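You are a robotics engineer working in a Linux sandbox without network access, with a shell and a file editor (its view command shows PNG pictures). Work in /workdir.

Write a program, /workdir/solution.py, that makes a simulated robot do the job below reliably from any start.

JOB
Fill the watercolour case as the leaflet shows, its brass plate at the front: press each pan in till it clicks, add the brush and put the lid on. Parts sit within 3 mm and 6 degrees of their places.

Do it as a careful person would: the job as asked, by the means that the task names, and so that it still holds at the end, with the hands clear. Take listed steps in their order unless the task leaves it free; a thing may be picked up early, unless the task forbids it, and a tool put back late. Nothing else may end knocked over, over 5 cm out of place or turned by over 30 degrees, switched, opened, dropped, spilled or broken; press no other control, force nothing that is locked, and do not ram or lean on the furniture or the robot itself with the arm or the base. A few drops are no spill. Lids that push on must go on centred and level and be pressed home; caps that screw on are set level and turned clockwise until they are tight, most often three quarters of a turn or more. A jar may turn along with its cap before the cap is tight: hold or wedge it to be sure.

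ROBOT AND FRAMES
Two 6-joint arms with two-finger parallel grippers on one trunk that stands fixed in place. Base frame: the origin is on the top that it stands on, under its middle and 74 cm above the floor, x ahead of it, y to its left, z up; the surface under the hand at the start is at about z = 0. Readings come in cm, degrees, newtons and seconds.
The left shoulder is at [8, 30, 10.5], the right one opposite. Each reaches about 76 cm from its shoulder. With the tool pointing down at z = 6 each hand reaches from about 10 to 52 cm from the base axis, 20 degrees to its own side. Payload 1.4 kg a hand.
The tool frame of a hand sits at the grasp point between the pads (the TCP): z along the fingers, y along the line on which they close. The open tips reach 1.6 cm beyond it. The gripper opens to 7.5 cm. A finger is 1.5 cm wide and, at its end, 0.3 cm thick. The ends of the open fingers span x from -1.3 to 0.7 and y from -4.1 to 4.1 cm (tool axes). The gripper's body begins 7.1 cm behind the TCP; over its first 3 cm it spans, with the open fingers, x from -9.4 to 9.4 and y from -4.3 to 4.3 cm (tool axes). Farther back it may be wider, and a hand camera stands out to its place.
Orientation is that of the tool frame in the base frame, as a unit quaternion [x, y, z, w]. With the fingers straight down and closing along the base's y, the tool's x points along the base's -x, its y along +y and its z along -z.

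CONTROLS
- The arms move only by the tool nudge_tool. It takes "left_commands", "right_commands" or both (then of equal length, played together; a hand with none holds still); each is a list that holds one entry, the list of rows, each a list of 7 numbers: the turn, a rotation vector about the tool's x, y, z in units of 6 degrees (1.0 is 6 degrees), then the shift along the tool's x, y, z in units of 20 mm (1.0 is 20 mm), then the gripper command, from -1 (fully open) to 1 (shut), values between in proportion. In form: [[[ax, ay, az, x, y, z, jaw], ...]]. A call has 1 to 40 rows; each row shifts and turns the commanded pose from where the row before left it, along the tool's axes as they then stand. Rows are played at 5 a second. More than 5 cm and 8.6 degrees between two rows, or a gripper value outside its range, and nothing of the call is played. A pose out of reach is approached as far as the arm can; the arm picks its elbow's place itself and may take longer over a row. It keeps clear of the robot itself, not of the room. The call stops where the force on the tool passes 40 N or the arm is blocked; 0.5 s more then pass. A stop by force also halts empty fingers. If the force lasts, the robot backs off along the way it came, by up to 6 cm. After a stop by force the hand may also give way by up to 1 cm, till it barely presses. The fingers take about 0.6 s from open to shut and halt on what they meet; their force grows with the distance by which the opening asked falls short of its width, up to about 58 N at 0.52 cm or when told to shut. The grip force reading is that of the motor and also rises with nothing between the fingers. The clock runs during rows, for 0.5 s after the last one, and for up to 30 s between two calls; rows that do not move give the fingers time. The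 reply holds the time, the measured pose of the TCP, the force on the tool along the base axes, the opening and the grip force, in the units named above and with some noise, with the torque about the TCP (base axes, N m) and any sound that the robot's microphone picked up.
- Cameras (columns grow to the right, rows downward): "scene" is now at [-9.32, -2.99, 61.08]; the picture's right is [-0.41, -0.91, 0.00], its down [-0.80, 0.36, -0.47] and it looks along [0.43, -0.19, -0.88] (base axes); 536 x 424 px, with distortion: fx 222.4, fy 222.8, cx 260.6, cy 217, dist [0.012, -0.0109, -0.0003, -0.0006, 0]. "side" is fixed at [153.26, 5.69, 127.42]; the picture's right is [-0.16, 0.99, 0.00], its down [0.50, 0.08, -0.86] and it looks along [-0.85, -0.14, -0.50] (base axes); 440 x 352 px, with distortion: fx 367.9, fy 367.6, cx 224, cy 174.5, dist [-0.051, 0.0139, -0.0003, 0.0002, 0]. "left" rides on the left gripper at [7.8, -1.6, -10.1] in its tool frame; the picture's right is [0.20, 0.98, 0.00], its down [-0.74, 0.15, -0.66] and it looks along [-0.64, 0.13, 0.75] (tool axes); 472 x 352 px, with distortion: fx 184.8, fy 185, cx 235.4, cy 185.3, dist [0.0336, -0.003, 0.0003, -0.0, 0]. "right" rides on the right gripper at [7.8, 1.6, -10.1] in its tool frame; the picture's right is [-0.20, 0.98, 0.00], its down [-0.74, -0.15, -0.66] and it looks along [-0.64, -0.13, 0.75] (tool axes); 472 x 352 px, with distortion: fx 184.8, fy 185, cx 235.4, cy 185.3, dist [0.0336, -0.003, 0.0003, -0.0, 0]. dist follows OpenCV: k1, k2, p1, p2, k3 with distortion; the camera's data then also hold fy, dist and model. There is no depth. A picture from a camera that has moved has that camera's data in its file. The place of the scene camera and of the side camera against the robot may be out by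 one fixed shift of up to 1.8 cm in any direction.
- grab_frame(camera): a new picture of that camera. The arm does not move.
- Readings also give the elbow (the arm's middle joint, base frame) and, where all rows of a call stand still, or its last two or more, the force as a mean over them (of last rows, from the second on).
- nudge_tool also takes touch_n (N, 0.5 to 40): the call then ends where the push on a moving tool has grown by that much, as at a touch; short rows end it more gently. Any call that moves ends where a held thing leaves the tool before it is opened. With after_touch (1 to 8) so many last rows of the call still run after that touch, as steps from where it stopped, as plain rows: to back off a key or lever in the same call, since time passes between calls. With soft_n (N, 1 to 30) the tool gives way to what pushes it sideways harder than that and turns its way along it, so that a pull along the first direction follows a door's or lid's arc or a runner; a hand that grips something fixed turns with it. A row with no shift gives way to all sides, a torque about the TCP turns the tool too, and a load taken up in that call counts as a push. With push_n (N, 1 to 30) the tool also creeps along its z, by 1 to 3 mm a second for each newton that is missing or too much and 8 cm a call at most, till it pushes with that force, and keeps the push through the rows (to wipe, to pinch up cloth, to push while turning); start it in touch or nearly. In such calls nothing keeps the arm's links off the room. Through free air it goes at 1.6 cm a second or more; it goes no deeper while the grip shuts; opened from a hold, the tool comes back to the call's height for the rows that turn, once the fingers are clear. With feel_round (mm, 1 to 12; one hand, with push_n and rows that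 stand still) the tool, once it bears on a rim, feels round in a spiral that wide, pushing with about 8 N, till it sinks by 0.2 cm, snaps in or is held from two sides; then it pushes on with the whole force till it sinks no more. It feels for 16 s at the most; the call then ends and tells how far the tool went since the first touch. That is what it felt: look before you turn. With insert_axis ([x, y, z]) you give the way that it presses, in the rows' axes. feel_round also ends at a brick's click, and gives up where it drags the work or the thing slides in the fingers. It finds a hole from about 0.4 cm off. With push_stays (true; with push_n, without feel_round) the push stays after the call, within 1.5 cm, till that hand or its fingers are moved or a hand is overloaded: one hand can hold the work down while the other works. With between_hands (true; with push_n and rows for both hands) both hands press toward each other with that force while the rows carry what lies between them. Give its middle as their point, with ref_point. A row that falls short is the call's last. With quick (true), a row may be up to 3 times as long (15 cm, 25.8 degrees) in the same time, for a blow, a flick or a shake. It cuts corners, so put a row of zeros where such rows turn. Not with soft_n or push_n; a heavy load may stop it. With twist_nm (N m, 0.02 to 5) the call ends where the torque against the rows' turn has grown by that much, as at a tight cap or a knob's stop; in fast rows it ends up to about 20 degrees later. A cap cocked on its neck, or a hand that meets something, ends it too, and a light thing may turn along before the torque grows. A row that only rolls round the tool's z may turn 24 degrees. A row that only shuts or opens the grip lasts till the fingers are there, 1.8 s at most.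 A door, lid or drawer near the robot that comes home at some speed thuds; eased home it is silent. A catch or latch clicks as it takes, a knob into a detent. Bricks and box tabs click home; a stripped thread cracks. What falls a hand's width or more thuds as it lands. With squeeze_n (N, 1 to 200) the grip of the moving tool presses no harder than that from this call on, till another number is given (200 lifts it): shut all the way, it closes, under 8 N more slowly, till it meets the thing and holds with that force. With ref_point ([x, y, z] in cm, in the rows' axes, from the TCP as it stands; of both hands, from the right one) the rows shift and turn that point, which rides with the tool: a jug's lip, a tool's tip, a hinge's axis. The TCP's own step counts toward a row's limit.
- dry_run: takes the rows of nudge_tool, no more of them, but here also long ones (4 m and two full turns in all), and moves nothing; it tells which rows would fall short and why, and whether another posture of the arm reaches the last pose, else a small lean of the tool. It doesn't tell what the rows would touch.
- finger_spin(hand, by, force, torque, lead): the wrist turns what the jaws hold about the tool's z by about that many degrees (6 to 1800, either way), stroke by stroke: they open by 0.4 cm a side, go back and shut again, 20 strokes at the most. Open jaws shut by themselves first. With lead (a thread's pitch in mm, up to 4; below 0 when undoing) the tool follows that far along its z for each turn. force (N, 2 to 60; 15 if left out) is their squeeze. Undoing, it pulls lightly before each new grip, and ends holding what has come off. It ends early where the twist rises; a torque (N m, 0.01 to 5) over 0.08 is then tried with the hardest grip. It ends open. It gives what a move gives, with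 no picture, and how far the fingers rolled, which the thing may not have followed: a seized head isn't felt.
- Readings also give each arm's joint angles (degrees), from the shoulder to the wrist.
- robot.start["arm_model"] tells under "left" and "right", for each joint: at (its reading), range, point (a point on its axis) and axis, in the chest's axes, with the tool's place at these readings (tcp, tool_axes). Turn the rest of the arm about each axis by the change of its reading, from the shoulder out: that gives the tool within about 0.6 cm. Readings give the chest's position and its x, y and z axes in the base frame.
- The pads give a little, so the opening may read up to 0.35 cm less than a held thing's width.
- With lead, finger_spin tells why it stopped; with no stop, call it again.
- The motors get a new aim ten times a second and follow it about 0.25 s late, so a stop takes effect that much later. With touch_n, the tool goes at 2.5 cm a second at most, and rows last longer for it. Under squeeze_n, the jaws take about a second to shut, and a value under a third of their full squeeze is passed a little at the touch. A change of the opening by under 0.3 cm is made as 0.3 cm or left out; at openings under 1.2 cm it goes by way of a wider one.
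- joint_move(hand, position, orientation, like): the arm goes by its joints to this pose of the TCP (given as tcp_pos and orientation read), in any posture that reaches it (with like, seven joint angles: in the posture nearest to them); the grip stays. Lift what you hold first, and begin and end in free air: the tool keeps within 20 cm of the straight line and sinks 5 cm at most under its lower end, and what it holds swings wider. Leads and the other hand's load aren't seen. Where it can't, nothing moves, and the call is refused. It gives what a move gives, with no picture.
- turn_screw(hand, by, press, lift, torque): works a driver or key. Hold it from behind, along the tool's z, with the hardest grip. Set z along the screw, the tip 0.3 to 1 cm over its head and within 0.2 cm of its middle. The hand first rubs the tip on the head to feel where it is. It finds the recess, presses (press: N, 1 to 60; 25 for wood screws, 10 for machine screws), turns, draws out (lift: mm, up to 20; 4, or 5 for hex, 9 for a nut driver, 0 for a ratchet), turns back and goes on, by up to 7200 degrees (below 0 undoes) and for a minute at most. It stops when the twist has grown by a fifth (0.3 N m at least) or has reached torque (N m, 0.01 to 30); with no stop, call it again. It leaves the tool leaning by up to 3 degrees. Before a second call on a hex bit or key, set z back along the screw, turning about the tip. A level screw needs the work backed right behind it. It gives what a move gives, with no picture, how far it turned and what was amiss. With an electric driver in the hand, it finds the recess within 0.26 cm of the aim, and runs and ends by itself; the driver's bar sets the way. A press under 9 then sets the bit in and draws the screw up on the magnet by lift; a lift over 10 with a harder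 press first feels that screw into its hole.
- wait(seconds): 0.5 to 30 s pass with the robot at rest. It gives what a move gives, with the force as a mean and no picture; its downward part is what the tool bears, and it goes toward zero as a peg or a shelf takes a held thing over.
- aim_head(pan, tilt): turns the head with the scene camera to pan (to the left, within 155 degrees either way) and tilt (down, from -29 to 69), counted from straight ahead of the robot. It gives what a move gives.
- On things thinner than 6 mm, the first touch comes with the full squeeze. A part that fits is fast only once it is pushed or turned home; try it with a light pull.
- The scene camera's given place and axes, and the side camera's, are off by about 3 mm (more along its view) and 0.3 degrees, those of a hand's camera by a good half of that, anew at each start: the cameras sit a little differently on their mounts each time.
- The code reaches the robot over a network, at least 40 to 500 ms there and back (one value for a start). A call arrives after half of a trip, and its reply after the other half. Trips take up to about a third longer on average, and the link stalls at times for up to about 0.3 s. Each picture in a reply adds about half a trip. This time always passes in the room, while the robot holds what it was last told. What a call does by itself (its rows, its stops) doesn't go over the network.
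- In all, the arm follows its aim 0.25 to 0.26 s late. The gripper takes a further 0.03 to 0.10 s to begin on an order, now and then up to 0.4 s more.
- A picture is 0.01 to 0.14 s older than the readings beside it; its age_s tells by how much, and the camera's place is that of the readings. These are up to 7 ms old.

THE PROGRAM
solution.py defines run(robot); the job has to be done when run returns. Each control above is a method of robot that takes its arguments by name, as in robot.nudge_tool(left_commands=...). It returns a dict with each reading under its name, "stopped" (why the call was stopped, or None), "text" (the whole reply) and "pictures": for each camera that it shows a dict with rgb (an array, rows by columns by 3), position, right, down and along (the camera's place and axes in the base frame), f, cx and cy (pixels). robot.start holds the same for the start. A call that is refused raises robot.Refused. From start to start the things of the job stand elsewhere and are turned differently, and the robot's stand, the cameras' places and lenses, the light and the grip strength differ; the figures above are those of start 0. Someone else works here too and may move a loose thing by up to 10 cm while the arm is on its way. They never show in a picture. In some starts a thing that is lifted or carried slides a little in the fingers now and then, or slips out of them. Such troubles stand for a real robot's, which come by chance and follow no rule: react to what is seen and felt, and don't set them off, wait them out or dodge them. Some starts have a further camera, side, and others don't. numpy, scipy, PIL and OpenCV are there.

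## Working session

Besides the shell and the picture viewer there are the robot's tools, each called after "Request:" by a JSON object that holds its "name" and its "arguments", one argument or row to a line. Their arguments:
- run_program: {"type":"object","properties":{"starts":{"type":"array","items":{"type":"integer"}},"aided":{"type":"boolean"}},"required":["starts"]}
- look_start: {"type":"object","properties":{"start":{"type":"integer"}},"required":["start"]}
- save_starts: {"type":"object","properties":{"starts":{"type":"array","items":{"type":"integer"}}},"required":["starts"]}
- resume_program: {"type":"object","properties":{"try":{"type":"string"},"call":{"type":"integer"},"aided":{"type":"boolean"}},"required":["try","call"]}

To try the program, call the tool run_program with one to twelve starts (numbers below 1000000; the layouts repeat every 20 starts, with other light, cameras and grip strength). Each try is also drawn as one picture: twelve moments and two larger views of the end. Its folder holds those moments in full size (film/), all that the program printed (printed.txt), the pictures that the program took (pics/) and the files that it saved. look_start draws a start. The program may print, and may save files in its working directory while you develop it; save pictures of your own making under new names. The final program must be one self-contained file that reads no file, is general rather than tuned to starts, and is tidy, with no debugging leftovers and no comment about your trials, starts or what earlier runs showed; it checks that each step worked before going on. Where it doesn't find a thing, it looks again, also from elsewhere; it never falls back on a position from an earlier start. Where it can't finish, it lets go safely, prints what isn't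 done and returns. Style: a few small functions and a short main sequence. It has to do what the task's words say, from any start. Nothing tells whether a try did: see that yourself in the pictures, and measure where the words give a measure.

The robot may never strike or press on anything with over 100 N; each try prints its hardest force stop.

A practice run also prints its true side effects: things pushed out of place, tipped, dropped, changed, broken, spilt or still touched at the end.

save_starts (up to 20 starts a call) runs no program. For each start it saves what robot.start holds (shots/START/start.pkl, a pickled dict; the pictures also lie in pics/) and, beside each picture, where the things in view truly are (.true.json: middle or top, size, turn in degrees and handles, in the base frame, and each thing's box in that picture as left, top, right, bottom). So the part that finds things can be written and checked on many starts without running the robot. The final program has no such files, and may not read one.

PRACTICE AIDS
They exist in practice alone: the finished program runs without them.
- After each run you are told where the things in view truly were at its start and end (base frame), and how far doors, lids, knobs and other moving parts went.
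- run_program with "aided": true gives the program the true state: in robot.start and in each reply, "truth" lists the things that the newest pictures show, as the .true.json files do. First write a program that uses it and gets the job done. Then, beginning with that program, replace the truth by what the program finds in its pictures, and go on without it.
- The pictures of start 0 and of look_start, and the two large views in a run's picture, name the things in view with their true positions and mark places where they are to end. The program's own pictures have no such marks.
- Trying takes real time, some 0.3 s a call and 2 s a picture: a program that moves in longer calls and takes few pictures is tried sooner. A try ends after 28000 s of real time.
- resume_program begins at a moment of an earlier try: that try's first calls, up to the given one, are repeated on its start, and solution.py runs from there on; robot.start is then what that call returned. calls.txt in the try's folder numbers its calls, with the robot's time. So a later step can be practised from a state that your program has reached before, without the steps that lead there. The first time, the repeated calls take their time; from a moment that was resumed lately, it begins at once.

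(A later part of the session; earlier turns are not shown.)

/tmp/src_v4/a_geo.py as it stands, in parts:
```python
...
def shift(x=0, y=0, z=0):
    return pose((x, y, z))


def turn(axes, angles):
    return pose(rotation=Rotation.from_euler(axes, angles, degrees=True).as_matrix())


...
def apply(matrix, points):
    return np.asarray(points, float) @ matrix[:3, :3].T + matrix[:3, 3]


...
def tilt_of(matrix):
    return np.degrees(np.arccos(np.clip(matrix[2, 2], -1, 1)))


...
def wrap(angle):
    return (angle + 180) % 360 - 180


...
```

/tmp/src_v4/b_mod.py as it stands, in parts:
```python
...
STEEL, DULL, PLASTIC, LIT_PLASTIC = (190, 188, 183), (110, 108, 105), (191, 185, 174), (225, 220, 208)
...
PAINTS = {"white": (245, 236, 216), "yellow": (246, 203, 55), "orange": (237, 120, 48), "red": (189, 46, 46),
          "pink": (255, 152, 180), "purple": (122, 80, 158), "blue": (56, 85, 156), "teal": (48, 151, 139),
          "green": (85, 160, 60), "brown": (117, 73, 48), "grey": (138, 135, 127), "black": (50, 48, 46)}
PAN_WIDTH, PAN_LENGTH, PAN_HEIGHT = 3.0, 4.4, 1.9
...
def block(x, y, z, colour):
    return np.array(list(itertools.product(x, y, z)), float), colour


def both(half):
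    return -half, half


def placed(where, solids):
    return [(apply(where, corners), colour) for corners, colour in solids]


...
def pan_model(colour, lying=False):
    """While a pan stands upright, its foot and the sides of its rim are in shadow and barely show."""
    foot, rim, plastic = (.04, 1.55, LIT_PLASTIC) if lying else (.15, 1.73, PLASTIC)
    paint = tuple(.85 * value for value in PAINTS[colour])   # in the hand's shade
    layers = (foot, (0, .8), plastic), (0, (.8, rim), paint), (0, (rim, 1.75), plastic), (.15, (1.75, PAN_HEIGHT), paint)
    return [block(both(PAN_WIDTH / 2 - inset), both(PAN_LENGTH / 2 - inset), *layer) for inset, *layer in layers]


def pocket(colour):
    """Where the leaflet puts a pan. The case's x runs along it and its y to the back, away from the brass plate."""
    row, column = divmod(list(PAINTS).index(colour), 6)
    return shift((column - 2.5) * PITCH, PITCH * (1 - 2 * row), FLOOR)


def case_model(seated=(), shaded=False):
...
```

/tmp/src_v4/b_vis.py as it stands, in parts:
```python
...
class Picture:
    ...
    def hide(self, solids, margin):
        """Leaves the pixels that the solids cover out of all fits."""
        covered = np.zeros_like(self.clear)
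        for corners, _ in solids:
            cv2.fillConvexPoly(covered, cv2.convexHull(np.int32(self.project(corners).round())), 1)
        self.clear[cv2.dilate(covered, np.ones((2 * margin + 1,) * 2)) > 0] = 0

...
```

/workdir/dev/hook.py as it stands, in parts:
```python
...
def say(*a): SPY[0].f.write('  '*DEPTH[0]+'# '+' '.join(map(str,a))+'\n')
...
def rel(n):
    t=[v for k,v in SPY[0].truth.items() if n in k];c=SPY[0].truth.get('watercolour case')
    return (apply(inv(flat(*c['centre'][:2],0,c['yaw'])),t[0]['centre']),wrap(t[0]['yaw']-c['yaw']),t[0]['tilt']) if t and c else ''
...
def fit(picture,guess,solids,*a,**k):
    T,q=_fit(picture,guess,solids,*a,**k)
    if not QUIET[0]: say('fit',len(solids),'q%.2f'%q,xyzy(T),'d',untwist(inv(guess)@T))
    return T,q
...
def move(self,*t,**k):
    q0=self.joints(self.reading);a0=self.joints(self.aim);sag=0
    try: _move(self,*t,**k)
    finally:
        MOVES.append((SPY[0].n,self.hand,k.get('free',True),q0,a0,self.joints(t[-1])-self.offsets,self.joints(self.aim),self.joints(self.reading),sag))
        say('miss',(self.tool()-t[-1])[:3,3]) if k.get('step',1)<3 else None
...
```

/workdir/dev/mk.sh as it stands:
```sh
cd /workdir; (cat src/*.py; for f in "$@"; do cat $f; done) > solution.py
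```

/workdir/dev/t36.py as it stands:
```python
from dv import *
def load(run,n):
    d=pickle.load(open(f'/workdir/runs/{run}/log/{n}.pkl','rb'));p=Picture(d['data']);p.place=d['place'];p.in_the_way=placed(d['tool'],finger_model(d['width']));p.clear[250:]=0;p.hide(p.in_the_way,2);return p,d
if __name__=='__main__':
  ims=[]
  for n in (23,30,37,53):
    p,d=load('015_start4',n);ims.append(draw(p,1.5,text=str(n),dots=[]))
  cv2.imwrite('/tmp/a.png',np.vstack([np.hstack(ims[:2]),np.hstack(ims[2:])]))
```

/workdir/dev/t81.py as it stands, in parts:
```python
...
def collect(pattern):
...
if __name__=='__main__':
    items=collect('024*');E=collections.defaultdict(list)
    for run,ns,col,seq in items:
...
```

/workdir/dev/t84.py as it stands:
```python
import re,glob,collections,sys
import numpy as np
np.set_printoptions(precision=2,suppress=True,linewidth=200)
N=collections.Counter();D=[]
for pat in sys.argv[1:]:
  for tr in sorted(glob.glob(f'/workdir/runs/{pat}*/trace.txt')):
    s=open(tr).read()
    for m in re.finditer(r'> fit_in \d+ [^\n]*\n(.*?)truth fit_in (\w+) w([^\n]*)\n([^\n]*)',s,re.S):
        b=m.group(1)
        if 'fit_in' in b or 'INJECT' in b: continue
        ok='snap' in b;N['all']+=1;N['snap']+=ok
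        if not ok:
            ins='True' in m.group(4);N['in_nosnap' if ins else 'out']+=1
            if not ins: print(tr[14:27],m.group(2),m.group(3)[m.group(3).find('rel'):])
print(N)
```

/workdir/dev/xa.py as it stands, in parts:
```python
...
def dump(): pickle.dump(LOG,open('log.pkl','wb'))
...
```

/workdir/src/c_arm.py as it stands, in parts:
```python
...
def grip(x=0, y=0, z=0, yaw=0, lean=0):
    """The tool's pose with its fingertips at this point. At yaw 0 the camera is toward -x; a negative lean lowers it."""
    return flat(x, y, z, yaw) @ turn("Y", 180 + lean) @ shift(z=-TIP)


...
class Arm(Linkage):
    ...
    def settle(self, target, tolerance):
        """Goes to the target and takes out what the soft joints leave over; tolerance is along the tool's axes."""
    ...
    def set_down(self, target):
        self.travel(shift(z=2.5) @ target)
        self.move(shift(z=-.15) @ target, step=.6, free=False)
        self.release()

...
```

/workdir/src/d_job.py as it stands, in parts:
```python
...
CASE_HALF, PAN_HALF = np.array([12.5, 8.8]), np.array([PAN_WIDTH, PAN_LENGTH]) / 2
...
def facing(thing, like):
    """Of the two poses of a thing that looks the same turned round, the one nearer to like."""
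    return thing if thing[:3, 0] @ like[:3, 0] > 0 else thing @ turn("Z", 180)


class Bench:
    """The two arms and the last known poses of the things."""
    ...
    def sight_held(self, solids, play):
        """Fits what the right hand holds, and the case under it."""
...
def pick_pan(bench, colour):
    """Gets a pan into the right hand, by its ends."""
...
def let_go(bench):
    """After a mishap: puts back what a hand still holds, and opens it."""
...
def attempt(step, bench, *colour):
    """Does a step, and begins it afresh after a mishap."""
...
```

Request:
{"name": "run_program", "arguments": {
  "starts": [104,105,106,107,108,109,110,111],
  "aided": true
}}

```text
start 104: the program ran to its end; ended at 786 s after 517 calls; force stops 0; side effects: none; picture: runs/025_start104/film.png
truly, at the start (base frame, cm): watercolour case middle [28.8, -16.5, 1.9], turned -87.0 degrees; round watercolour brush middle [32.8, -57.2, 2.2], turned -87.0 degrees; clear case lid middle [32.1, -44.6, 2.7], turned 3.0 degrees; teal watercolour pan middle [26.0, 22.1, 1.9], turned -51.0 degrees; red watercolour pan middle [25.5, 15.6, 1.9], turned 105.0 degrees; black watercolour pan middle [25.4, 8.4, 1.9], turned -85.0 degrees; yellow watercolour pan middle [25.9, 2.4, 1.9], turned -85.0 degrees; brown watercolour pan middle [32.9, 21.0, 1.9], turned -85.0 degrees; blue watercolour pan middle [33.4, 15.0, 1.9], turned -85.0 degrees; white watercolour pan middle [33.9, 9.0, 1.9], turned -85.0 degrees; purple watercolour pan middle [35.7, 2.9, 1.9], turned 13.0 degrees; orange watercolour pan middle [41.4, 21.7, 1.9], turned -85.0 degrees; grey watercolour pan middle [41.9, 15.7, 1.9], turned -85.0 degrees; green watercolour pan middle [42.3,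 9.7, 1.9], turned -85.0 degrees; pink watercolour pan middle [42.8, 3.7, 1.9], turned -85.0 degrees; paint pan board middle [33.6, 12.0, 0.5], turned -85.0 degrees
truly, at the end (base frame, cm): watercolour case middle [28.8, -16.5, 1.9], turned -87.0 degrees; round watercolour brush middle [28.9, -16.5, 2.7], turned -177.0 degrees; clear case lid middle [28.8, -16.4, 5.0], turned 93.0 degrees; teal watercolour pan middle [24.8, -11.0, 2.2], turned -87.0 degrees; red watercolour pan middle [32.8, -18.2, 2.2], turned 93.0 degrees; black watercolour pan middle [25.6, -26.2, 2.2], turned -87.0 degrees; yellow watercolour pan middle [32.4, -10.6, 2.2], turned -87.0 degrees; brown watercolour pan middle [25.2, -18.6, 2.2], turned -87.0 degrees; blue watercolour pan middle [24.6, -7.2, 2.2], turned -87.0 degrees; white watercolour pan middle [32.2, -6.8, 2.2], turned -88.0 degrees; purple watercolour pan middle [33.2, -25.8, 2.2], turned 93.0 degrees; orange watercolour pan middle [32.6, -14.4, 2.2], turned -87.0 degrees; grey watercolour pan middle [25.4, -22.4, 2.2], turned -87.0 degrees; green watercolour pan middle [25.0, -14.8, 2.2], turned -87.0 degrees; pink watercolour pan middle [33.0, -22.0, 2.2], turned -88.0 degrees; lid rest board middle [32.3, -47.4, 1.1], turned -87.0 degrees
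Done: the pans are clicked in, the brush is in and the lid is on.

start 105: the program ran to its end; ended at 756 s after 484 calls; force stops 0; side effects: none; picture: runs/025_start105/film.png
truly, at the start (base frame, cm): watercolour case middle [29.6, -19.4, 1.9], turned 169.0 degrees; round watercolour brush middle [28.1, -61.5, 2.2], turned -95.0 degrees; clear case lid middle [29.2, -48.9, 2.7], turned -5.0 degrees; teal watercolour pan middle [21.9, 19.6, 1.9], turned -92.0 degrees; red watercolour pan middle [21.7, 13.6, 1.9], turned -92.0 degrees; black watercolour pan middle [21.5, 7.6, 1.9], turned -92.0 degrees; yellow watercolour pan middle [21.3, 1.6, 1.9], turned -92.0 degrees; brown watercolour pan middle [30.4, 19.3, 1.9], turned -92.0 degrees; blue watercolour pan middle [30.2, 13.3, 1.9], turned -92.0 degrees; white watercolour pan middle [30.0, 7.3, 1.9], turned -92.0 degrees; purple watercolour pan middle [29.8, 1.3, 1.9], turned -92.0 degrees; orange watercolour pan middle [40.4, 19.8, 1.9], turned -3.0 degrees; grey watercolour pan middle [38.7, 13.0, 1.9], turned -92.0 degrees; green watercolour pan middle [38.5, 7.0, 1.9], turned -92.0 degrees; pink watercolour pan middle [38.3, 1.0, 1.9], turned -92.0 degrees; watercolour case leaflet middle [57.1, -20.3, 13.3], turned -90.0 degrees
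truly, at the end (base frame, cm): watercolour case middle [28.8, -22.1, 1.9], turned -91.0 degrees; round watercolour brush middle [28.9, -22.1, 2.7], turned 179.0 degrees; clear case lid middle [29.0, -22.2, 5.0], turned 89.0 degrees; teal watercolour pan middle [25.2, -16.3, 2.2], turned -91.0 degrees; red watercolour pan middle [32.7, -24.1, 2.2], turned -91.0 degrees; black watercolour pan middle [24.9, -31.5, 2.2], turned -91.0 degrees; yellow watercolour pan middle [32.8, -16.5, 2.2], turned -91.0 degrees; brown watercolour pan middle [25.1, -23.9, 2.2], turned -91.0 degrees; blue watercolour pan middle [25.3, -12.5, 2.2], turned -91.0 degrees; white watercolour pan middle [32.9, -12.7, 2.2], turned -91.0 degrees; purple watercolour pan middle [32.5, -31.7, 2.2], turned -91.0 degrees; orange watercolour pan middle [32.7, -20.3, 2.2], turned -91.0 degrees; grey watercolour pan middle [25.0, -27.7, 2.2], turned -91.0 degrees; green watercolour pan middle [25.1, -20.1, 2.2], turned -91.0 degrees; pink watercolour pan middle [32.6, -27.9, 2.2], turned -91.0 degrees; lid rest board middle [29.0, -51.7, 1.1], turned -95.0 degrees
Mishap: the case is not where it was.
Done: the pans are clicked in, the brush is in and the lid is on.

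start 106: the program ran to its end; ended at 648 s after 450 calls; force stops 0; side effects: none; picture: runs/025_start106/film.png
truly, at the start (base frame, cm): watercolour case middle [30.0, -18.3, 1.9], turned -90.0 degrees; round watercolour brush middle [25.5, -56.0, 2.2], turned -95.0 degrees; clear case lid middle [26.7, -43.4, 2.7], turned -5.0 degrees; teal watercolour pan middle [21.4, 19.5, 1.9], turned -91.0 degrees; red watercolour pan middle [21.2, 13.5, 1.9], turned -91.0 degrees; black watercolour pan middle [21.1, 7.5, 1.9], turned -91.0 degrees; yellow watercolour pan middle [20.9, 1.5, 1.9], turned -91.0 degrees; brown watercolour pan middle [28.9, 20.2, 1.9], turned 0.0 degrees; blue watercolour pan middle [29.7, 13.3, 1.9], turned -91.0 degrees; white watercolour pan middle [29.6, 7.3, 1.9], turned -91.0 degrees; purple watercolour pan middle [29.4, 1.3, 1.9], turned -91.0 degrees; orange watercolour pan middle [38.4, 19.1, 1.9], turned -91.0 degrees; grey watercolour pan middle [39.4, 12.4, 1.9], turned 98.0 degrees; green watercolour pan middle [38.1, 7.1, 1.9], turned -91.0 degrees; pink watercolour pan middle [37.9, 1.1, 1.9], turned -91.0 degrees; watercolour case leaflet middle [56.9, -15.6, 13.3], turned -90.0 degrees
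truly, at the end (base frame, cm): watercolour case middle [30.0, -18.3, 1.9], turned -90.0 degrees; round watercolour brush middle [30.1, -18.3, 2.7], turned -180.0 degrees; clear case lid middle [30.1, -18.4, 5.0], turned 90.0 degrees; teal watercolour pan middle [26.3, -12.6, 2.2], turned -90.0 degrees; red watercolour pan middle [33.9, -20.2, 2.2], turned -90.0 degrees; black watercolour pan middle [26.3, -27.8, 2.2], turned -90.0 degrees; yellow watercolour pan middle [33.9, -12.6, 2.2], turned -90.0 degrees; brown watercolour pan middle [26.3, -20.2, 2.2], turned -90.0 degrees; blue watercolour pan middle [26.3, -8.8, 2.2], turned -90.0 degrees; white watercolour pan middle [33.9, -8.8, 2.2], turned -90.0 degrees; purple watercolour pan middle [33.9, -27.8, 2.2], turned -90.0 degrees; orange watercolour pan middle [33.9, -16.4, 2.2], turned -90.0 degrees; grey watercolour pan middle [26.3, -24.0, 2.2], turned 90.0 degrees; green watercolour pan middle [26.3, -16.4, 2.2], turned -90.0 degrees; pink watercolour pan middle [33.9, -24.0, 2.2], turned -90.0 degrees; lid rest board middle [26.5, -46.1, 1.1], turned -95.0 degrees
Done: the pans are clicked in, the brush is in and the lid is on.

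start 107: the program ran to its end; ended at 843 s after 569 calls; force stops 0; side effects: none; picture: runs/025_start107/film.png
truly, at the start (base frame, cm): watercolour case middle [30.3, -16.6, 1.9], turned -93.0 degrees; round watercolour brush middle [32.7, -57.8, 2.2], turned -77.0 degrees; clear case lid middle [29.9, -45.4, 2.7], turned 13.0 degrees; teal watercolour pan middle [24.9, 20.8, 1.9], turned -85.0 degrees; red watercolour pan middle [25.5, 14.9, 1.9], turned -85.0 degrees; black watercolour pan middle [28.2, 8.4, 1.9], turned 27.0 degrees; yellow watercolour pan middle [26.6, 2.9, 1.9], turned -85.0 degrees; brown watercolour pan middle [34.8, 22.3, 1.9], turned 22.0 degrees; blue watercolour pan middle [34.0, 15.7, 1.9], turned -85.0 degrees; white watercolour pan middle [34.5, 9.7, 1.9], turned -85.0 degrees; purple watercolour pan middle [36.4, 2.1, 1.9], turned 126.0 degrees; orange watercolour pan middle [41.9, 22.4, 1.9], turned -85.0 degrees; grey watercolour pan middle [42.4, 16.5, 1.9], turned -85.0 degrees; green watercolour pan middle [43.0, 10.5, 1.9], turned -85.0 degrees; pink watercolour pan middle [43.5, 4.5, 1.9], turned -85.0 degrees; paint pan board middle [34.2, 12.7, 0.5], turned -85.0 degrees
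truly, at the end (base frame, cm): watercolour case middle [30.3, -16.6, 1.9], turned -93.0 degrees; round watercolour brush middle [30.4, -16.6, 2.7], turned 177.0 degrees; clear case lid middle [30.5, -16.7, 5.0], turned 87.0 degrees; teal watercolour pan middle [27.0, -10.7, 2.2], turned -94.0 degrees; red watercolour pan middle [34.1, -18.8, 2.2], turned -93.0 degrees; black watercolour pan middle [26.0, -25.9, 2.2], turned 87.0 degrees; yellow watercolour pan middle [34.5, -11.2, 2.2], turned -93.0 degrees; brown watercolour pan middle [26.5, -18.3, 2.2], turned -93.0 degrees; blue watercolour pan middle [27.2, -6.9, 2.2], turned -93.0 degrees; white watercolour pan middle [34.8, -7.4, 2.2], turned -94.0 degrees; purple watercolour pan middle [33.6, -26.3, 2.2], turned 87.0 degrees; orange watercolour pan middle [34.3, -15.0, 2.2], turned -94.0 degrees; grey watercolour pan middle [26.3, -22.1, 2.2], turned -93.0 degrees; green watercolour pan middle [26.7, -14.5, 2.2], turned -93.0 degrees; pink watercolour pan middle [33.8, -22.5, 2.2], turned -93.0 degrees; lid rest board middle [30.5, -48.1, 1.1], turned -77.0 degrees
Done: the pans are clicked in, the brush is in and the lid is on.

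start 108: the program ran to its end; ended at 820 s after 481 calls; force stops 0; side effects: none; picture: runs/025_start108/film.png
truly, at the start (base frame, cm): watercolour case middle [32.6, -23.0, 1.9], turned -90.0 degrees; round watercolour brush middle [33.6, -66.1, 2.2], turned -85.0 degrees; clear case lid middle [32.4, -53.5, 2.7], turned 5.0 degrees; teal watercolour pan middle [25.8, 14.5, 1.9], turned -88.0 degrees; red watercolour pan middle [27.9, 8.9, 1.9], turned 54.0 degrees; black watercolour pan middle [26.1, 2.5, 1.9], turned -88.0 degrees; yellow watercolour pan middle [26.3, -3.5, 1.9], turned -88.0 degrees; brown watercolour pan middle [34.3, 14.7, 1.9], turned -88.0 degrees; blue watercolour pan middle [34.4, 8.7, 1.9], turned -88.0 degrees; white watercolour pan middle [35.7, 3.0, 1.9], turned -90.0 degrees; purple watercolour pan middle [34.8, -3.3, 1.9], turned -88.0 degrees; orange watercolour pan middle [42.8, 15.0, 1.9], turned -88.0 degrees; grey watercolour pan middle [42.9, 9.0, 1.9], turned -88.0 degrees; green watercolour pan middle [43.1, 3.0, 1.9], turned -88.0 degrees; pink watercolour pan middle [43.3, -3.0, 1.9], turned -88.0 degrees; watercolour case leaflet middle [60.5, -28.1, 13.3], turned -91.0 degrees
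truly, at the end (base frame, cm): watercolour case middle [32.6, -23.0, 1.9], turned -90.0 degrees; round watercolour brush middle [32.6, -23.0, 2.8], turned -180.0 degrees; clear case lid middle [32.7, -23.1, 5.0], turned 90.0 degrees; teal watercolour pan middle [28.8, -17.3, 2.2], turned -90.0 degrees; red watercolour pan middle [36.4, -24.9, 2.2], turned 91.0 degrees; black watercolour pan middle [28.9, -32.5, 2.2], turned -90.0 degrees; yellow watercolour pan middle [36.4, -17.3, 2.2], turned -90.0 degrees; brown watercolour pan middle [28.8, -24.9, 2.2], turned -90.0 degrees; blue watercolour pan middle [28.8, -13.5, 2.2], turned -90.0 degrees; white watercolour pan middle [36.4, -13.5, 2.2], turned -90.0 degrees; purple watercolour pan middle [36.5, -32.5, 2.2], turned -90.0 degrees; orange watercolour pan middle [36.4, -21.1, 2.2], turned -90.0 degrees; grey watercolour pan middle [28.9, -28.7, 2.2], turned -90.0 degrees; green watercolour pan middle [28.8, -21.1, 2.2], turned -90.0 degrees; pink watercolour pan middle [36.5, -28.7, 2.2], turned -90.0 degrees; lid rest board middle [32.7, -56.3, 1.1], turned -85.0 degrees
Done: the pans are clicked in, the brush is in and the lid is on.

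start 109: the program ran to its end; ended at 735 s after 483 calls; force stops 0; side effects: none; picture: runs/025_start109/film.png
truly, at the start (base frame, cm): watercolour case middle [29.1, -19.9, 1.9], turned -98.0 degrees; round watercolour brush middle [23.2, -59.6, 2.2], turned -102.0 degrees; clear case lid middle [25.1, -48.6, 2.7], turned -10.0 degrees; teal watercolour pan middle [22.0, 17.5, 1.9], turned -90.0 degrees; red watercolour pan middle [22.0, 11.5, 1.9], turned -90.0 degrees; black watercolour pan middle [22.0, 5.5, 1.9], turned -90.0 degrees; yellow watercolour pan middle [23.3, -0.9, 1.9], turned -10.0 degrees; brown watercolour pan middle [30.5, 17.5, 1.9], turned -90.0 degrees; blue watercolour pan middle [30.5, 11.5, 1.9], turned -90.0 degrees; white watercolour pan middle [31.3, 5.6, 1.9], turned 39.0 degrees; purple watercolour pan middle [30.5, -0.5, 1.9], turned -90.0 degrees; orange watercolour pan middle [39.0, 17.5, 1.9], turned -90.0 degrees; grey watercolour pan middle [39.0, 11.5, 1.9], turned -90.0 degrees; green watercolour pan middle [39.0, 5.5, 1.9], turned -90.0 degrees; pink watercolour pan middle [40.2, -1.9, 1.9], turned -29.0 degrees; watercolour case leaflet middle [55.9, -19.4, 13.3], turned -90.0 degrees
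truly, at the end (base frame, cm): watercolour case middle [29.1, -19.9, 1.9], turned -98.0 degrees; round watercolour brush middle [29.2, -20.0, 2.7], turned 173.0 degrees; clear case lid middle [29.3, -20.0, 5.0], turned 82.0 degrees; teal watercolour pan middle [26.2, -13.8, 2.2], turned -98.0 degrees; red watercolour pan middle [32.7, -22.4, 2.2], turned -98.0 degrees; black watercolour pan middle [24.2, -28.8, 2.2], turned -98.0 degrees; yellow watercolour pan middle [33.8, -14.8, 2.2], turned -98.0 degrees; brown watercolour pan middle [25.2, -21.3, 2.2], turned -97.0 degrees; blue watercolour pan middle [26.8, -10.0, 2.2], turned -98.0 degrees; white watercolour pan middle [34.3, -11.1, 2.2], turned 82.0 degrees; purple watercolour pan middle [31.7, -29.9, 2.2], turned -98.0 degrees; orange watercolour pan middle [33.2, -18.6, 2.2], turned -98.0 degrees; grey watercolour pan middle [24.7, -25.1, 2.2], turned -98.0 degrees; green watercolour pan middle [25.7, -17.5, 2.2], turned -98.0 degrees; pink watercolour pan middle [32.2, -26.1, 2.2], turned -99.0 degrees; lid rest board middle [25.1, -50.0, 1.1], turned -102.0 degrees
Mishap: the black pan is not where it was.
Done: the pans are clicked in, the brush is in and the lid is on.

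start 110: the program ran to its end; ended at 784 s after 530 calls; force stops 0; side effects: none; picture: runs/025_start110/film.png
truly, at the start (base frame, cm): watercolour case middle [31.8, -16.6, 1.9], turned -94.0 degrees; round watercolour brush middle [30.8, -55.2, 2.2], turned -91.0 degrees; clear case lid middle [30.9, -42.5, 2.7], turned -1.0 degrees; teal watercolour pan middle [25.9, 23.9, 1.9], turned -89.0 degrees; red watercolour pan middle [26.0, 17.9, 1.9], turned -89.0 degrees; black watercolour pan middle [26.1, 11.9, 1.9], turned -89.0 degrees; yellow watercolour pan middle [26.3, 5.9, 1.9], turned -89.0 degrees; brown watercolour pan middle [34.3, 24.1, 1.9], turned -89.0 degrees; blue watercolour pan middle [34.5, 18.1, 1.9], turned -89.0 degrees; white watercolour pan middle [34.6, 12.1, 1.9], turned -89.0 degrees; purple watercolour pan middle [34.8, 6.1, 1.9], turned -89.0 degrees; orange watercolour pan middle [42.8, 24.3, 1.9], turned -89.0 degrees; grey watercolour pan middle [43.0, 18.3, 1.9], turned -89.0 degrees; green watercolour pan middle [43.1, 12.3, 1.9], turned -89.0 degrees; pink watercolour pan middle [43.3, 6.3, 1.9], turned -89.0 degrees; paint pan board middle [34.6, 15.1, 0.5], turned -89.0 degrees
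truly, at the end (base frame, cm): watercolour case middle [31.8, -16.6, 1.9], turned -94.0 degrees; round watercolour brush middle [31.9, -16.6, 2.7], turned 176.0 degrees; clear case lid middle [31.8, -16.7, 5.0], turned 86.0 degrees; teal watercolour pan middle [28.5, -10.7, 2.2], turned -94.0 degrees; red watercolour pan middle [35.5, -18.8, 2.2], turned -94.0 degrees; black watercolour pan middle [27.4, -25.8, 2.2], turned -94.0 degrees; yellow watercolour pan middle [36.1, -11.2, 2.2], turned -94.0 degrees; brown watercolour pan middle [27.9, -18.2, 2.2], turned -94.0 degrees; blue watercolour pan middle [28.8, -6.9, 2.2], turned -94.0 degrees; white watercolour pan middle [36.3, -7.4, 2.2], turned -94.0 degrees; purple watercolour pan middle [35.0, -26.4, 2.2], turned -94.0 degrees; orange watercolour pan middle [35.8, -15.0, 2.2], turned -95.0 degrees; grey watercolour pan middle [27.7, -22.0, 2.2], turned -94.0 degrees; green watercolour pan middle [28.2, -14.4, 2.2], turned -94.0 degrees; pink watercolour pan middle [35.2, -22.6, 2.2], turned -94.0 degrees; lid rest board middle [30.9, -45.3, 1.1], turned -91.0 degrees
Done: the pans are clicked in, the brush is in and the lid is on.

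start 111: the program ran to its end; ended at 948 s after 578 calls; force stops 0; side effects: none; picture: runs/025_start111/film.png
truly, at the start (base frame, cm): watercolour case middle [30.4, -13.5, 1.9], turned -163.0 degrees; round watercolour brush middle [26.5, -53.9, 2.2], turned -112.0 degrees; clear case lid middle [31.2, -42.2, 2.7], turned -22.0 degrees; teal watercolour pan middle [27.0, 22.5, 1.9], turned -90.0 degrees; red watercolour pan middle [27.0, 16.5, 1.9], turned -90.0 degrees; black watercolour pan middle [27.0, 10.5, 1.9], turned -90.0 degrees; yellow watercolour pan middle [27.0, 4.5, 1.9], turned -90.0 degrees; brown watercolour pan middle [36.9, 23.8, 1.9], turned -97.0 degrees; blue watercolour pan middle [34.7, 16.0, 1.9], turned 44.0 degrees; white watercolour pan middle [35.5, 10.5, 1.9], turned -90.0 degrees; purple watercolour pan middle [35.5, 4.5, 1.9], turned -90.0 degrees; orange watercolour pan middle [44.0, 22.5, 1.9], turned -90.0 degrees; grey watercolour pan middle [44.0, 16.5, 1.9], turned -90.0 degrees; green watercolour pan middle [44.0, 10.5, 1.9], turned -90.0 degrees; pink watercolour pan middle [44.0, 4.5, 1.9], turned -90.0 degrees; paint pan board middle [35.5, 13.5, 0.5], turned -90.0 degrees
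truly, at the end (base frame, cm): watercolour case middle [34.1, -14.3, 1.9], turned -89.0 degrees; round watercolour brush middle [34.2, -14.4, 2.7], turned -179.0 degrees; clear case lid middle [34.2, -14.4, 5.0], turned 91.0 degrees; teal watercolour pan middle [30.3, -8.7, 2.2], turned -90.0 degrees; red watercolour pan middle [38.0, -16.2, 2.2], turned -89.0 degrees; black watercolour pan middle [30.5, -23.9, 2.2], turned -89.0 degrees; yellow watercolour pan middle [37.9, -8.6, 2.2], turned -89.0 degrees; brown watercolour pan middle [30.4, -16.3, 2.2], turned -89.0 degrees; blue watercolour pan middle [30.2, -4.9, 2.2], turned 90.0 degrees; white watercolour pan middle [37.8, -4.8, 2.2], turned -90.0 degrees; purple watercolour pan middle [38.1, -23.8, 2.2], turned -89.0 degrees; orange watercolour pan middle [37.9, -12.4, 2.2], turned -90.0 degrees; grey watercolour pan middle [30.4, -20.1, 2.2], turned -89.0 degrees; green watercolour pan middle [30.3, -12.5, 2.2], turned -89.0 degrees; pink watercolour pan middle [38.0, -20.0, 2.2], turned -89.0 degrees; lid rest board middle [30.1, -44.8, 1.1], turned -112.0 degrees
Mishap: the case is not where it was.
Mishap: the white pan did not click.
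Done: the pans are clicked in, the brush is in and the lid is on.
```

```bash
cd /workdir && python dev/t84.py 025; for r in 105 111; do echo == $r; grep -n -m1 -B5 -A3 "TROUBLE" runs/025_start$r/trace.txt | cut -c1-170; done;  grep -m1 -A2 "TROUBLE add_pan" runs/025_start109/trace.txt | cut -c1-170; echo; awk '/> add_pan .* white/{c++} c==1' runs/025_start111/trace.txt | cut -c1-150 | grep -A50 -m1 "> fit_in" | grep -v "look"
```

```text
025_start104/ white rel (array([-9.71,  3.91,  2.6 ]), 0.0, 4)
025_start107/ white rel (array([-9.52,  4.01,  2.5 ]), 0.0, 7)
Counter({'all': 99, 'snap': 84, 'in_nosnap': 13, 'out': 2})
== 105
23-  # < better_place [30.00 -19.72 0.00 | -90.0 t0.0]
24-  # > shift_case 14 [30.00 -19.72 0.00 | -90.0 t0.0]
25-15 t34.6 right n16  p[31.21, -11.37, 7.75] F[0.2, -0.6, 1.5] g2.65 
26-    # look 16 right [31.49 -11.39 7.73 | 169.2 t179.8] off [ 0.83 -1.12  0.94 -1.63  2.14  0.51]
27-    # fit 15 q0.36 [29.35 -20.53 0.11 | 169.7 t0.4] d [-0.36 -0.04  0.59  0.35  0.9   0.11]
28:    # TROUBLE shift_case the case is not where it was
29-  # TROUBLE add_pan the case is not where it was
30-  # truth add_pan yellow w ([21.3, 1.6, 1.9], -92.0, 0) rel (array([ 11.39, -27.74,   1.9 ]), 98.0, 0)
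31-# > let_go 16
== 111
23-  # < better_place [30.00 -13.51 0.00 | -90.0 t0.0]
24-  # > shift_case 14 [30.00 -13.51 0.00 | -90.0 t0.0]
25-15 t36.1 right n19  p[27.78, -5.46, 7.57] F[-0.8, -1.3, 0.2] g2.58 
26-    # look 16 right [27.69 -5.48 7.54 | -162.4 t179.8] off [-0.19  0.09 -0.01  0.18 -0.48 -0.15]
27-    # fit 15 q0.21 [29.42 -11.90 -0.08 | -164.1 t1.9] d [ 1.87 -0.23 -1.38  0.37 -1.79 -0.08]
28:    # TROUBLE shift_case the case is not where it was
29-  # TROUBLE add_pan the case is not where it was
30-  # truth add_pan yellow w ([27.0, 4.5, 1.9], -90.0, 0) rel (array([  1.53, -22.01,   1.9 ]), 73.0, 0)
31-# > let_go 16
  # TROUBLE add_pan the black pan is not where it was
  # truth add_pan black w ([22.8, 12.0, 1.9], -92.0, 0) rel (array([-30.71, -10.68,   1.9 ]), 6.0, 0)
# > let_go 309

  # > fit_in 65 [-9.50 3.80 1.20 | 0.0 t0.0]
66 t128.9 right n6  p[35.59, 10.19, 8.18] F[-4.9, -5.9, -2.6] g4.3 
    # miss [ 0.08 -0.01  0.02]
67 t131.4 right n9  p[37.82, -5.42, 7.77] F[2.2, 1.5, -0.9] g4.3 
    # fit 4 q0.82 [37.59 -4.80 5.30 | -90.3 t7.6] d [-0.03 -1.89 -0.01  0.22  0.01  0.26]
    # fit 18 q0.67 [33.95 -14.26 -0.03 | -90.3 t0.4] d [-0.39  0.19 -0.52 -0.03 -0.01 -0.03]
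69 t133.5 right n4  p[37.72, -5.2, 6.16] F[1.9, 3.0, 0.2] g4.3 
    # miss [-0.02  0.   -0.02]
    # fit 4 q0.68 [37.49 -4.60 3.81 | -90.4 t7.9] d [-0.03 -2.16 -0.03  0.09 -0.    0.06]
    # fit 18 q0.55 [34.02 -14.28 -0.01 | -90.0 t0.3] d [-0.13 -0.13 -0.04  0.01 -0.04  0.01]
71 t135.4 right n3  p[37.63, -5.27, 5.79] F[3.1, 2.5, -0.1] g4.3 
    # miss [-0.08 -0.09 -0.2 ]
72 t136.9 right n4  p[37.78, -5.09, 4.99] F[0.4, 0.5, 1.3] g4.3 
    # miss [0.07 0.09 0.2 ]
73 t138.3 right n3  p[37.58, -5.36, 4.68] F[2.4, 2.0, 0.7] g4.3 
    # miss [-0.13 -0.18 -0.11]
74 t139.6 right n3  p[37.75, -5.02, 4.73] F[-2.9, -1.4, -1.7] g4.3 
    # miss [ 0.04  0.16 -0.06]
75 t140.8 right n2  p[37.91, -5.15, 4.06] F[0.6, -0.4, 1.6] g4.3 
    # miss [0.2  0.03 0.27]
76 t142.4 right n4  p[38.12, -5.76, 4.06] F[-4.9, -0.1, -0.8] g4.3 
    # miss [-0.64  0.62  0.52]
77 t143.8 right n3  p[37.94, -5.72, 3.98] F[4.4, 2.2, 2.2] g4.3 
    # miss [-0.44  0.66  0.68]
78 t145.2 right n3  p[37.8, -5.29, 3.89] F[-6.2, -3.5, 0.7] g4.3 
    # miss [-0.13  0.57  0.91]
79 t146.6 right n3  p[37.72, -5.16, 3.72] F[-1.1, -4.1, 15.5] g4.3 
    # miss [-0.11  0.05  2.34]
80 t148.2 right n4  p[37.7, -5.14, 3.66] F[-1.3, -4.2, 18.9] g4.3 
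    # miss [-0.13  0.07  3.48]
81 t149.9 right n5  p[37.68, -5.14, 3.61] F[-1.9, -4.1, 23.9] g4.3 
    # miss [-0.15  0.07  4.63]
82 t151.1 right n1  p[37.76, -5.24, 3.87] F[2.0, 0.1, 4.0] g4.3 
    # miss [ 0.08 -0.1   0.26]
  # truth fit_in white w ([37.9, -4.8, 2.3], -90.0, 6) rel (array([-9.43,  3.97,  2.3 ]), -1.0, 6)
  # < fit_in True
83 t152.7 right n1  p[37.71, -5.25, 3.96] F[-0.3, 0.3, 0.2] g5.4 
84 t154.6 right n6  p[37.72, -5.27, 8.02] F[-0.7, -0.4, -2.1] g5.4 
  # miss [ 0.01 -0.02 -0.03]
  # > press_with_fingertips 84 white
85 t156.4 right n5  p[38.0, -5.08, 7.56] F[1.0, 1.0, 2.3] g5.4 
    # fit 18 q0.58 [34.01 -14.18 -0.06 | -89.5 t0.1] d [ 0.18  0.07  0.33 -0.1  -0.07 -0.06]
87 t158.4 right n4  p[37.73, -5.08, 6.04] F[-0.1, -0.1, 1.4] g2.2 
    # miss [ 0.03 -0.08  0.17]
88 t159.6 right n2  p[37.66, -5.07, 5.01] F[4.5, 1.7, 6.4] g2.2 
    # miss [-0.04 -0.07  0.34]
89 t160.9 right n3  p[37.64, -5.16, 4.81] F[2.1, 0.6, 14.4] g2.2 
    # miss [-0.06 -0.16  2.34]
```

```bash
cd /workdir/dev && sed -i "s/collect('024\*');E=/collect(sys.argv[1]);E=/" t81.py && python t81.py '025*' | head -12
```

```text
025_start104 [57, 59] [ 0.15 -0.15  0.12  0.79 -2.63]
025_start104 [72, 74] [ 0.24 -0.13  0.19  0.69 -3.05]
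025_start105 [67, 69] [-0.   -0.12  0.03  0.73 -0.57]
025_start106 [52, 54] [ 0.   -0.06  0.09  0.82  1.32]
025_start107 [60, 62] [ 0.12 -0.24  0.18  0.62 -3.37]
025_start107 [74, 76] [ 0.15 -0.26  0.23  0.58 -3.59]
025_start108 [59, 61] [ 0.1  -0.09  0.09  0.77 -1.73]
025_start109 [53, 55] [ 0.03 -0.12  0.09  0.68 -1.45]
025_start110 [67, 69] [ 0.06 -0.15  0.05  0.83 -0.73]
025_start111 [68, 70] [ 0.05 -0.13  0.17  0.68 -3.28]
025_start111 [109, 111] [-0.01 -0.09 -0.02  0.81 -0.66]
white   mean [ 0.08 -0.14  0.11  0.73 -1.79] std [0.07 0.06 0.07 0.08 1.47] max [0.24 0.26 0.23]
```

```bash
cd /workdir/dev && cat > t86.py <<'EOF'
from t81 import *
items=collect('02[45]*');out=[]
for run,ns,col,seq in items:
    p,d,tr,k=seq[1];clear=p.clear.copy()
    p.hide(placed(d['tool']@d['held'],pan_model(col)),2);C=fit(p,d['case'],case_model(d['seated']),(2,2,2,1,1,1),1.8)[0];p.clear=clear
    out.append((run,ns,col,seq,C))
pickle.dump([o for i,o in enumerate(out) if o[2]=='white' or i%4==0],open('/tmp/held.pkl','wb'))
E=collections.defaultdict(list)
for run,ns,col,seq,C in out:
    p,d,tr,k=seq[1];R=inv(C)@d['tool']@seq[0][1]['held']
    E[col=='white'].append([*(apply(R,[0,0,.95])-tr),(tilt_of(R)-k['tilt'])])
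for c in E: A=np.array(E[c]);print('  white' if c else '  other',len(A),'mean',A.mean(0),'std',A.std(0),'max',abs(A).max(0))
for r,n in(('025_start105',16),('025_start111',16)): print(load(r,n)[1]['truth']['watercolour case'])
EOF
python t86.py
```

```text
  other 177 mean [-0.03 -0.12 -0.07  0.16] std [0.12 0.06 0.11 0.72] max [0.35 0.25 0.4  1.76]
  white 21 mean [-0.   -0.13 -0.01 -1.36] std [0.14 0.06 0.1  1.81] max [0.25 0.25 0.21 8.07]
{'name': 'watercolour case', 'centre': [27.7, -27.7, 1.9], 'size': [25.0, 17.8, 3.8], 'yaw': 170.0, 'tilt': 0, 'foot_top_z': [0.0, 3.8]}
{'name': 'watercolour case', 'centre': [34.9, -16.1, 1.9], 'size': [25.0, 17.8, 3.8], 'yaw': -163.0, 'tilt': 0, 'foot_top_z': [0.0, 3.8]}
```

```bash
cd /workdir/dev && cat > t87.py <<'EOF'
from t81 import *
items=[o for o in pickle.load(open('/tmp/held.pkl','rb')) if o[2]=='white']
seen=set();items=[o for o in items if o[0] not in seen and not seen.add(o[0])]
def pm(colour,line=None,foot=.15,grow=0,dark=(150,145,135)):
    paint = tuple(.85 * value for value in PAINTS[colour])
    layers = [(foot-grow, (-grow, .8), PLASTIC), (-grow, (.8, 1.73), paint), (-grow, (1.73, 1.75+grow), PLASTIC), (.15-grow, (1.75, PAN_HEIGHT+grow), paint)]
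    if line: layers.append((*line,dark))
    return [block(both(PAN_WIDTH / 2 - inset), both(PAN_LENGTH / 2 - inset), *layer) for inset, *layer in layers]
def ev(name,model,play=(.3,8,.3,.6,.05,.4)):
    E=[]
    for run,ns,col,seq,C in items:
        held=seq[0][1]['held']
        for p,d,tr,k in seq:
            S=placed(d['case'],case_model(d['seated'],True));T,q=fit(p,d['tool']@held,model,play,.7,S);held=inv(d['tool'])@T if q>.4 else held
        R=inv(C)@T;E.append([*(apply(R,[0,0,.95])-tr)[[0,2]],(tilt_of(R)-k['tilt']),q])
    A=np.array(E);print(name.ljust(22),'mean',A.mean(0),'std',A.std(0),'max',abs(A).max(0)[:3],'minq %.2f'%A[:,3].min(),flush=True)
if __name__=='__main__':
    ev('now',pm('white'))
    ev('pitch fixed',pm('white'),(.3,.3,.3,.6,.05,.4))
    ev('line',pm('white',(.14,(1.75,1.85))))
    ev('line2',pm('white',(.1,(1.75,1.8))))
    ev('line foot',pm('white',(.14,(1.75,1.85)),.04))
    ev('foot pitch fixed',pm('white',None,.04),(.3,.3,.3,.6,.05,.4))
    ev('foot0 pitch fixed',pm('white',None,0),(.3,.3,.3,.6,.05,.4))
    ev('grow',pm('white',None,.15,.03),(.3,.3,.3,.6,.05,.4))
EOF
python t87.py
```

```text
now                    mean [ 0.08  0.09 -1.63  0.75] std [0.06 0.05 1.57 0.08] max [0.18 0.18 4.22] minq 0.60
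pitch fixed            mean [ 0.04  0.06 -0.66  0.75] std [0.09 0.04 0.4  0.09] max [0.23 0.14 1.36] minq 0.61
line                   mean [ 0.02  0.06 -0.59  0.76] std [0.13 0.05 1.23 0.06] max [0.41 0.14 2.34] minq 0.64
line2                  mean [ 0.04  0.07 -1.42  0.75] std [0.12 0.05 1.17 0.07] max [0.34 0.16 2.93] minq 0.63
line foot              mean [-0.2  -0.06  1.36  0.7 ] std [0.24 0.19 1.83 0.1 ] max [0.71 0.37 4.62] minq 0.48
foot pitch fixed       mean [-0.2  -0.06 -0.68  0.71] std [0.19 0.17 0.41 0.12] max [0.52 0.35 1.41] minq 0.34
foot0 pitch fixed      mean [-0.31 -0.13 -0.69  0.73] std [0.22 0.22 0.4  0.08] max [0.64 0.36 1.41] minq 0.62
grow                   mean [-0.21 -0.14 -0.66  0.71] std [0.14 0.05 0.4  0.1 ] max [0.58 0.23 1.37] minq 0.55
```

```bash
cd /workdir && cat > dev/x_white.py <<'EOF'

def fit_v(bench, seat, solids, half, way, lift, play, stations):
    arm, corner, slopes = bench.right, shift(*way * half), way * np.degrees(lift / half / 2)
    def at(x, y, z, pitch=1, roll=1):
        tilt = corner @ turn("XY", [-roll * slopes[1], pitch * slopes[0]]) @ inv(corner)
        return bench.case @ seat @ shift(*way * [x, y], z) @ tilt @ inv(arm.held)
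    for go, height in ((arm.travel, 3.8), (arm.move, 2.2)):
        go(at(-.35, -.35, height))
        bench.sight_held(solids, play)
    arm.settle(at(-.35, -.35, 2.1), .35)
    arm.settle(at(-.35, -.35, .9), (.17, .17, .3))
    log=[rel('white w')]
    for station in stations:
        arm.move(at(*station), step=.5, free=False);log.append(rel('white w'))
    arm.move(shift(z=-.9)@at(0,0,0,0,0),step=1,free=False);log.append(rel('white w'))
    return log
S0=((-.35, -.35, -.1), (.85, .7, -.35), (.85, .55, -.4, 1, 0), (.65, .1, -.6, 0, 0))
S1=((-.35, -.35, -.1), (.85, .7, -.35), (.85, .7, -.4, 1, -.3), (.65, .3, -.6, -.3, -.2))
P0=(.3, 8, .3, .6, .05, .4);P1=(.3, .3, .3, .6, .05, .4)
def experiment(robot):
    bench=Bench(robot);attempt(get_bearings,bench);arm=bench.right
    for i in range(12):
        try:
            name,play,st=[('A',P0,S0),('B',P1,S0),('C',P1,S1)][i%3]
            pick_pan(bench,'white');arm.held=facing(arm.held,inv(grip(yaw=180)))
            log=fit_v(bench,pocket('white'),pan_model('white'),PAN_HALF,np.array([1,1]),.4,play,st)
            say('RES',name,arm.clicked,' | '.join('%.2f %.2f %.1f y%d t%d'%(r[0][0]+9.5,r[0][1]-3.88,r[0][2],wrap(2*r[1])/2,r[2]) for r in log))
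            arm.set_down(arm.taken_at)
        except Trouble as e: say('RES trouble',e);let_go(bench)
EOF
sh dev/mk.sh dev/hook.py dev/x_white.py
```

```text
(no output)
```

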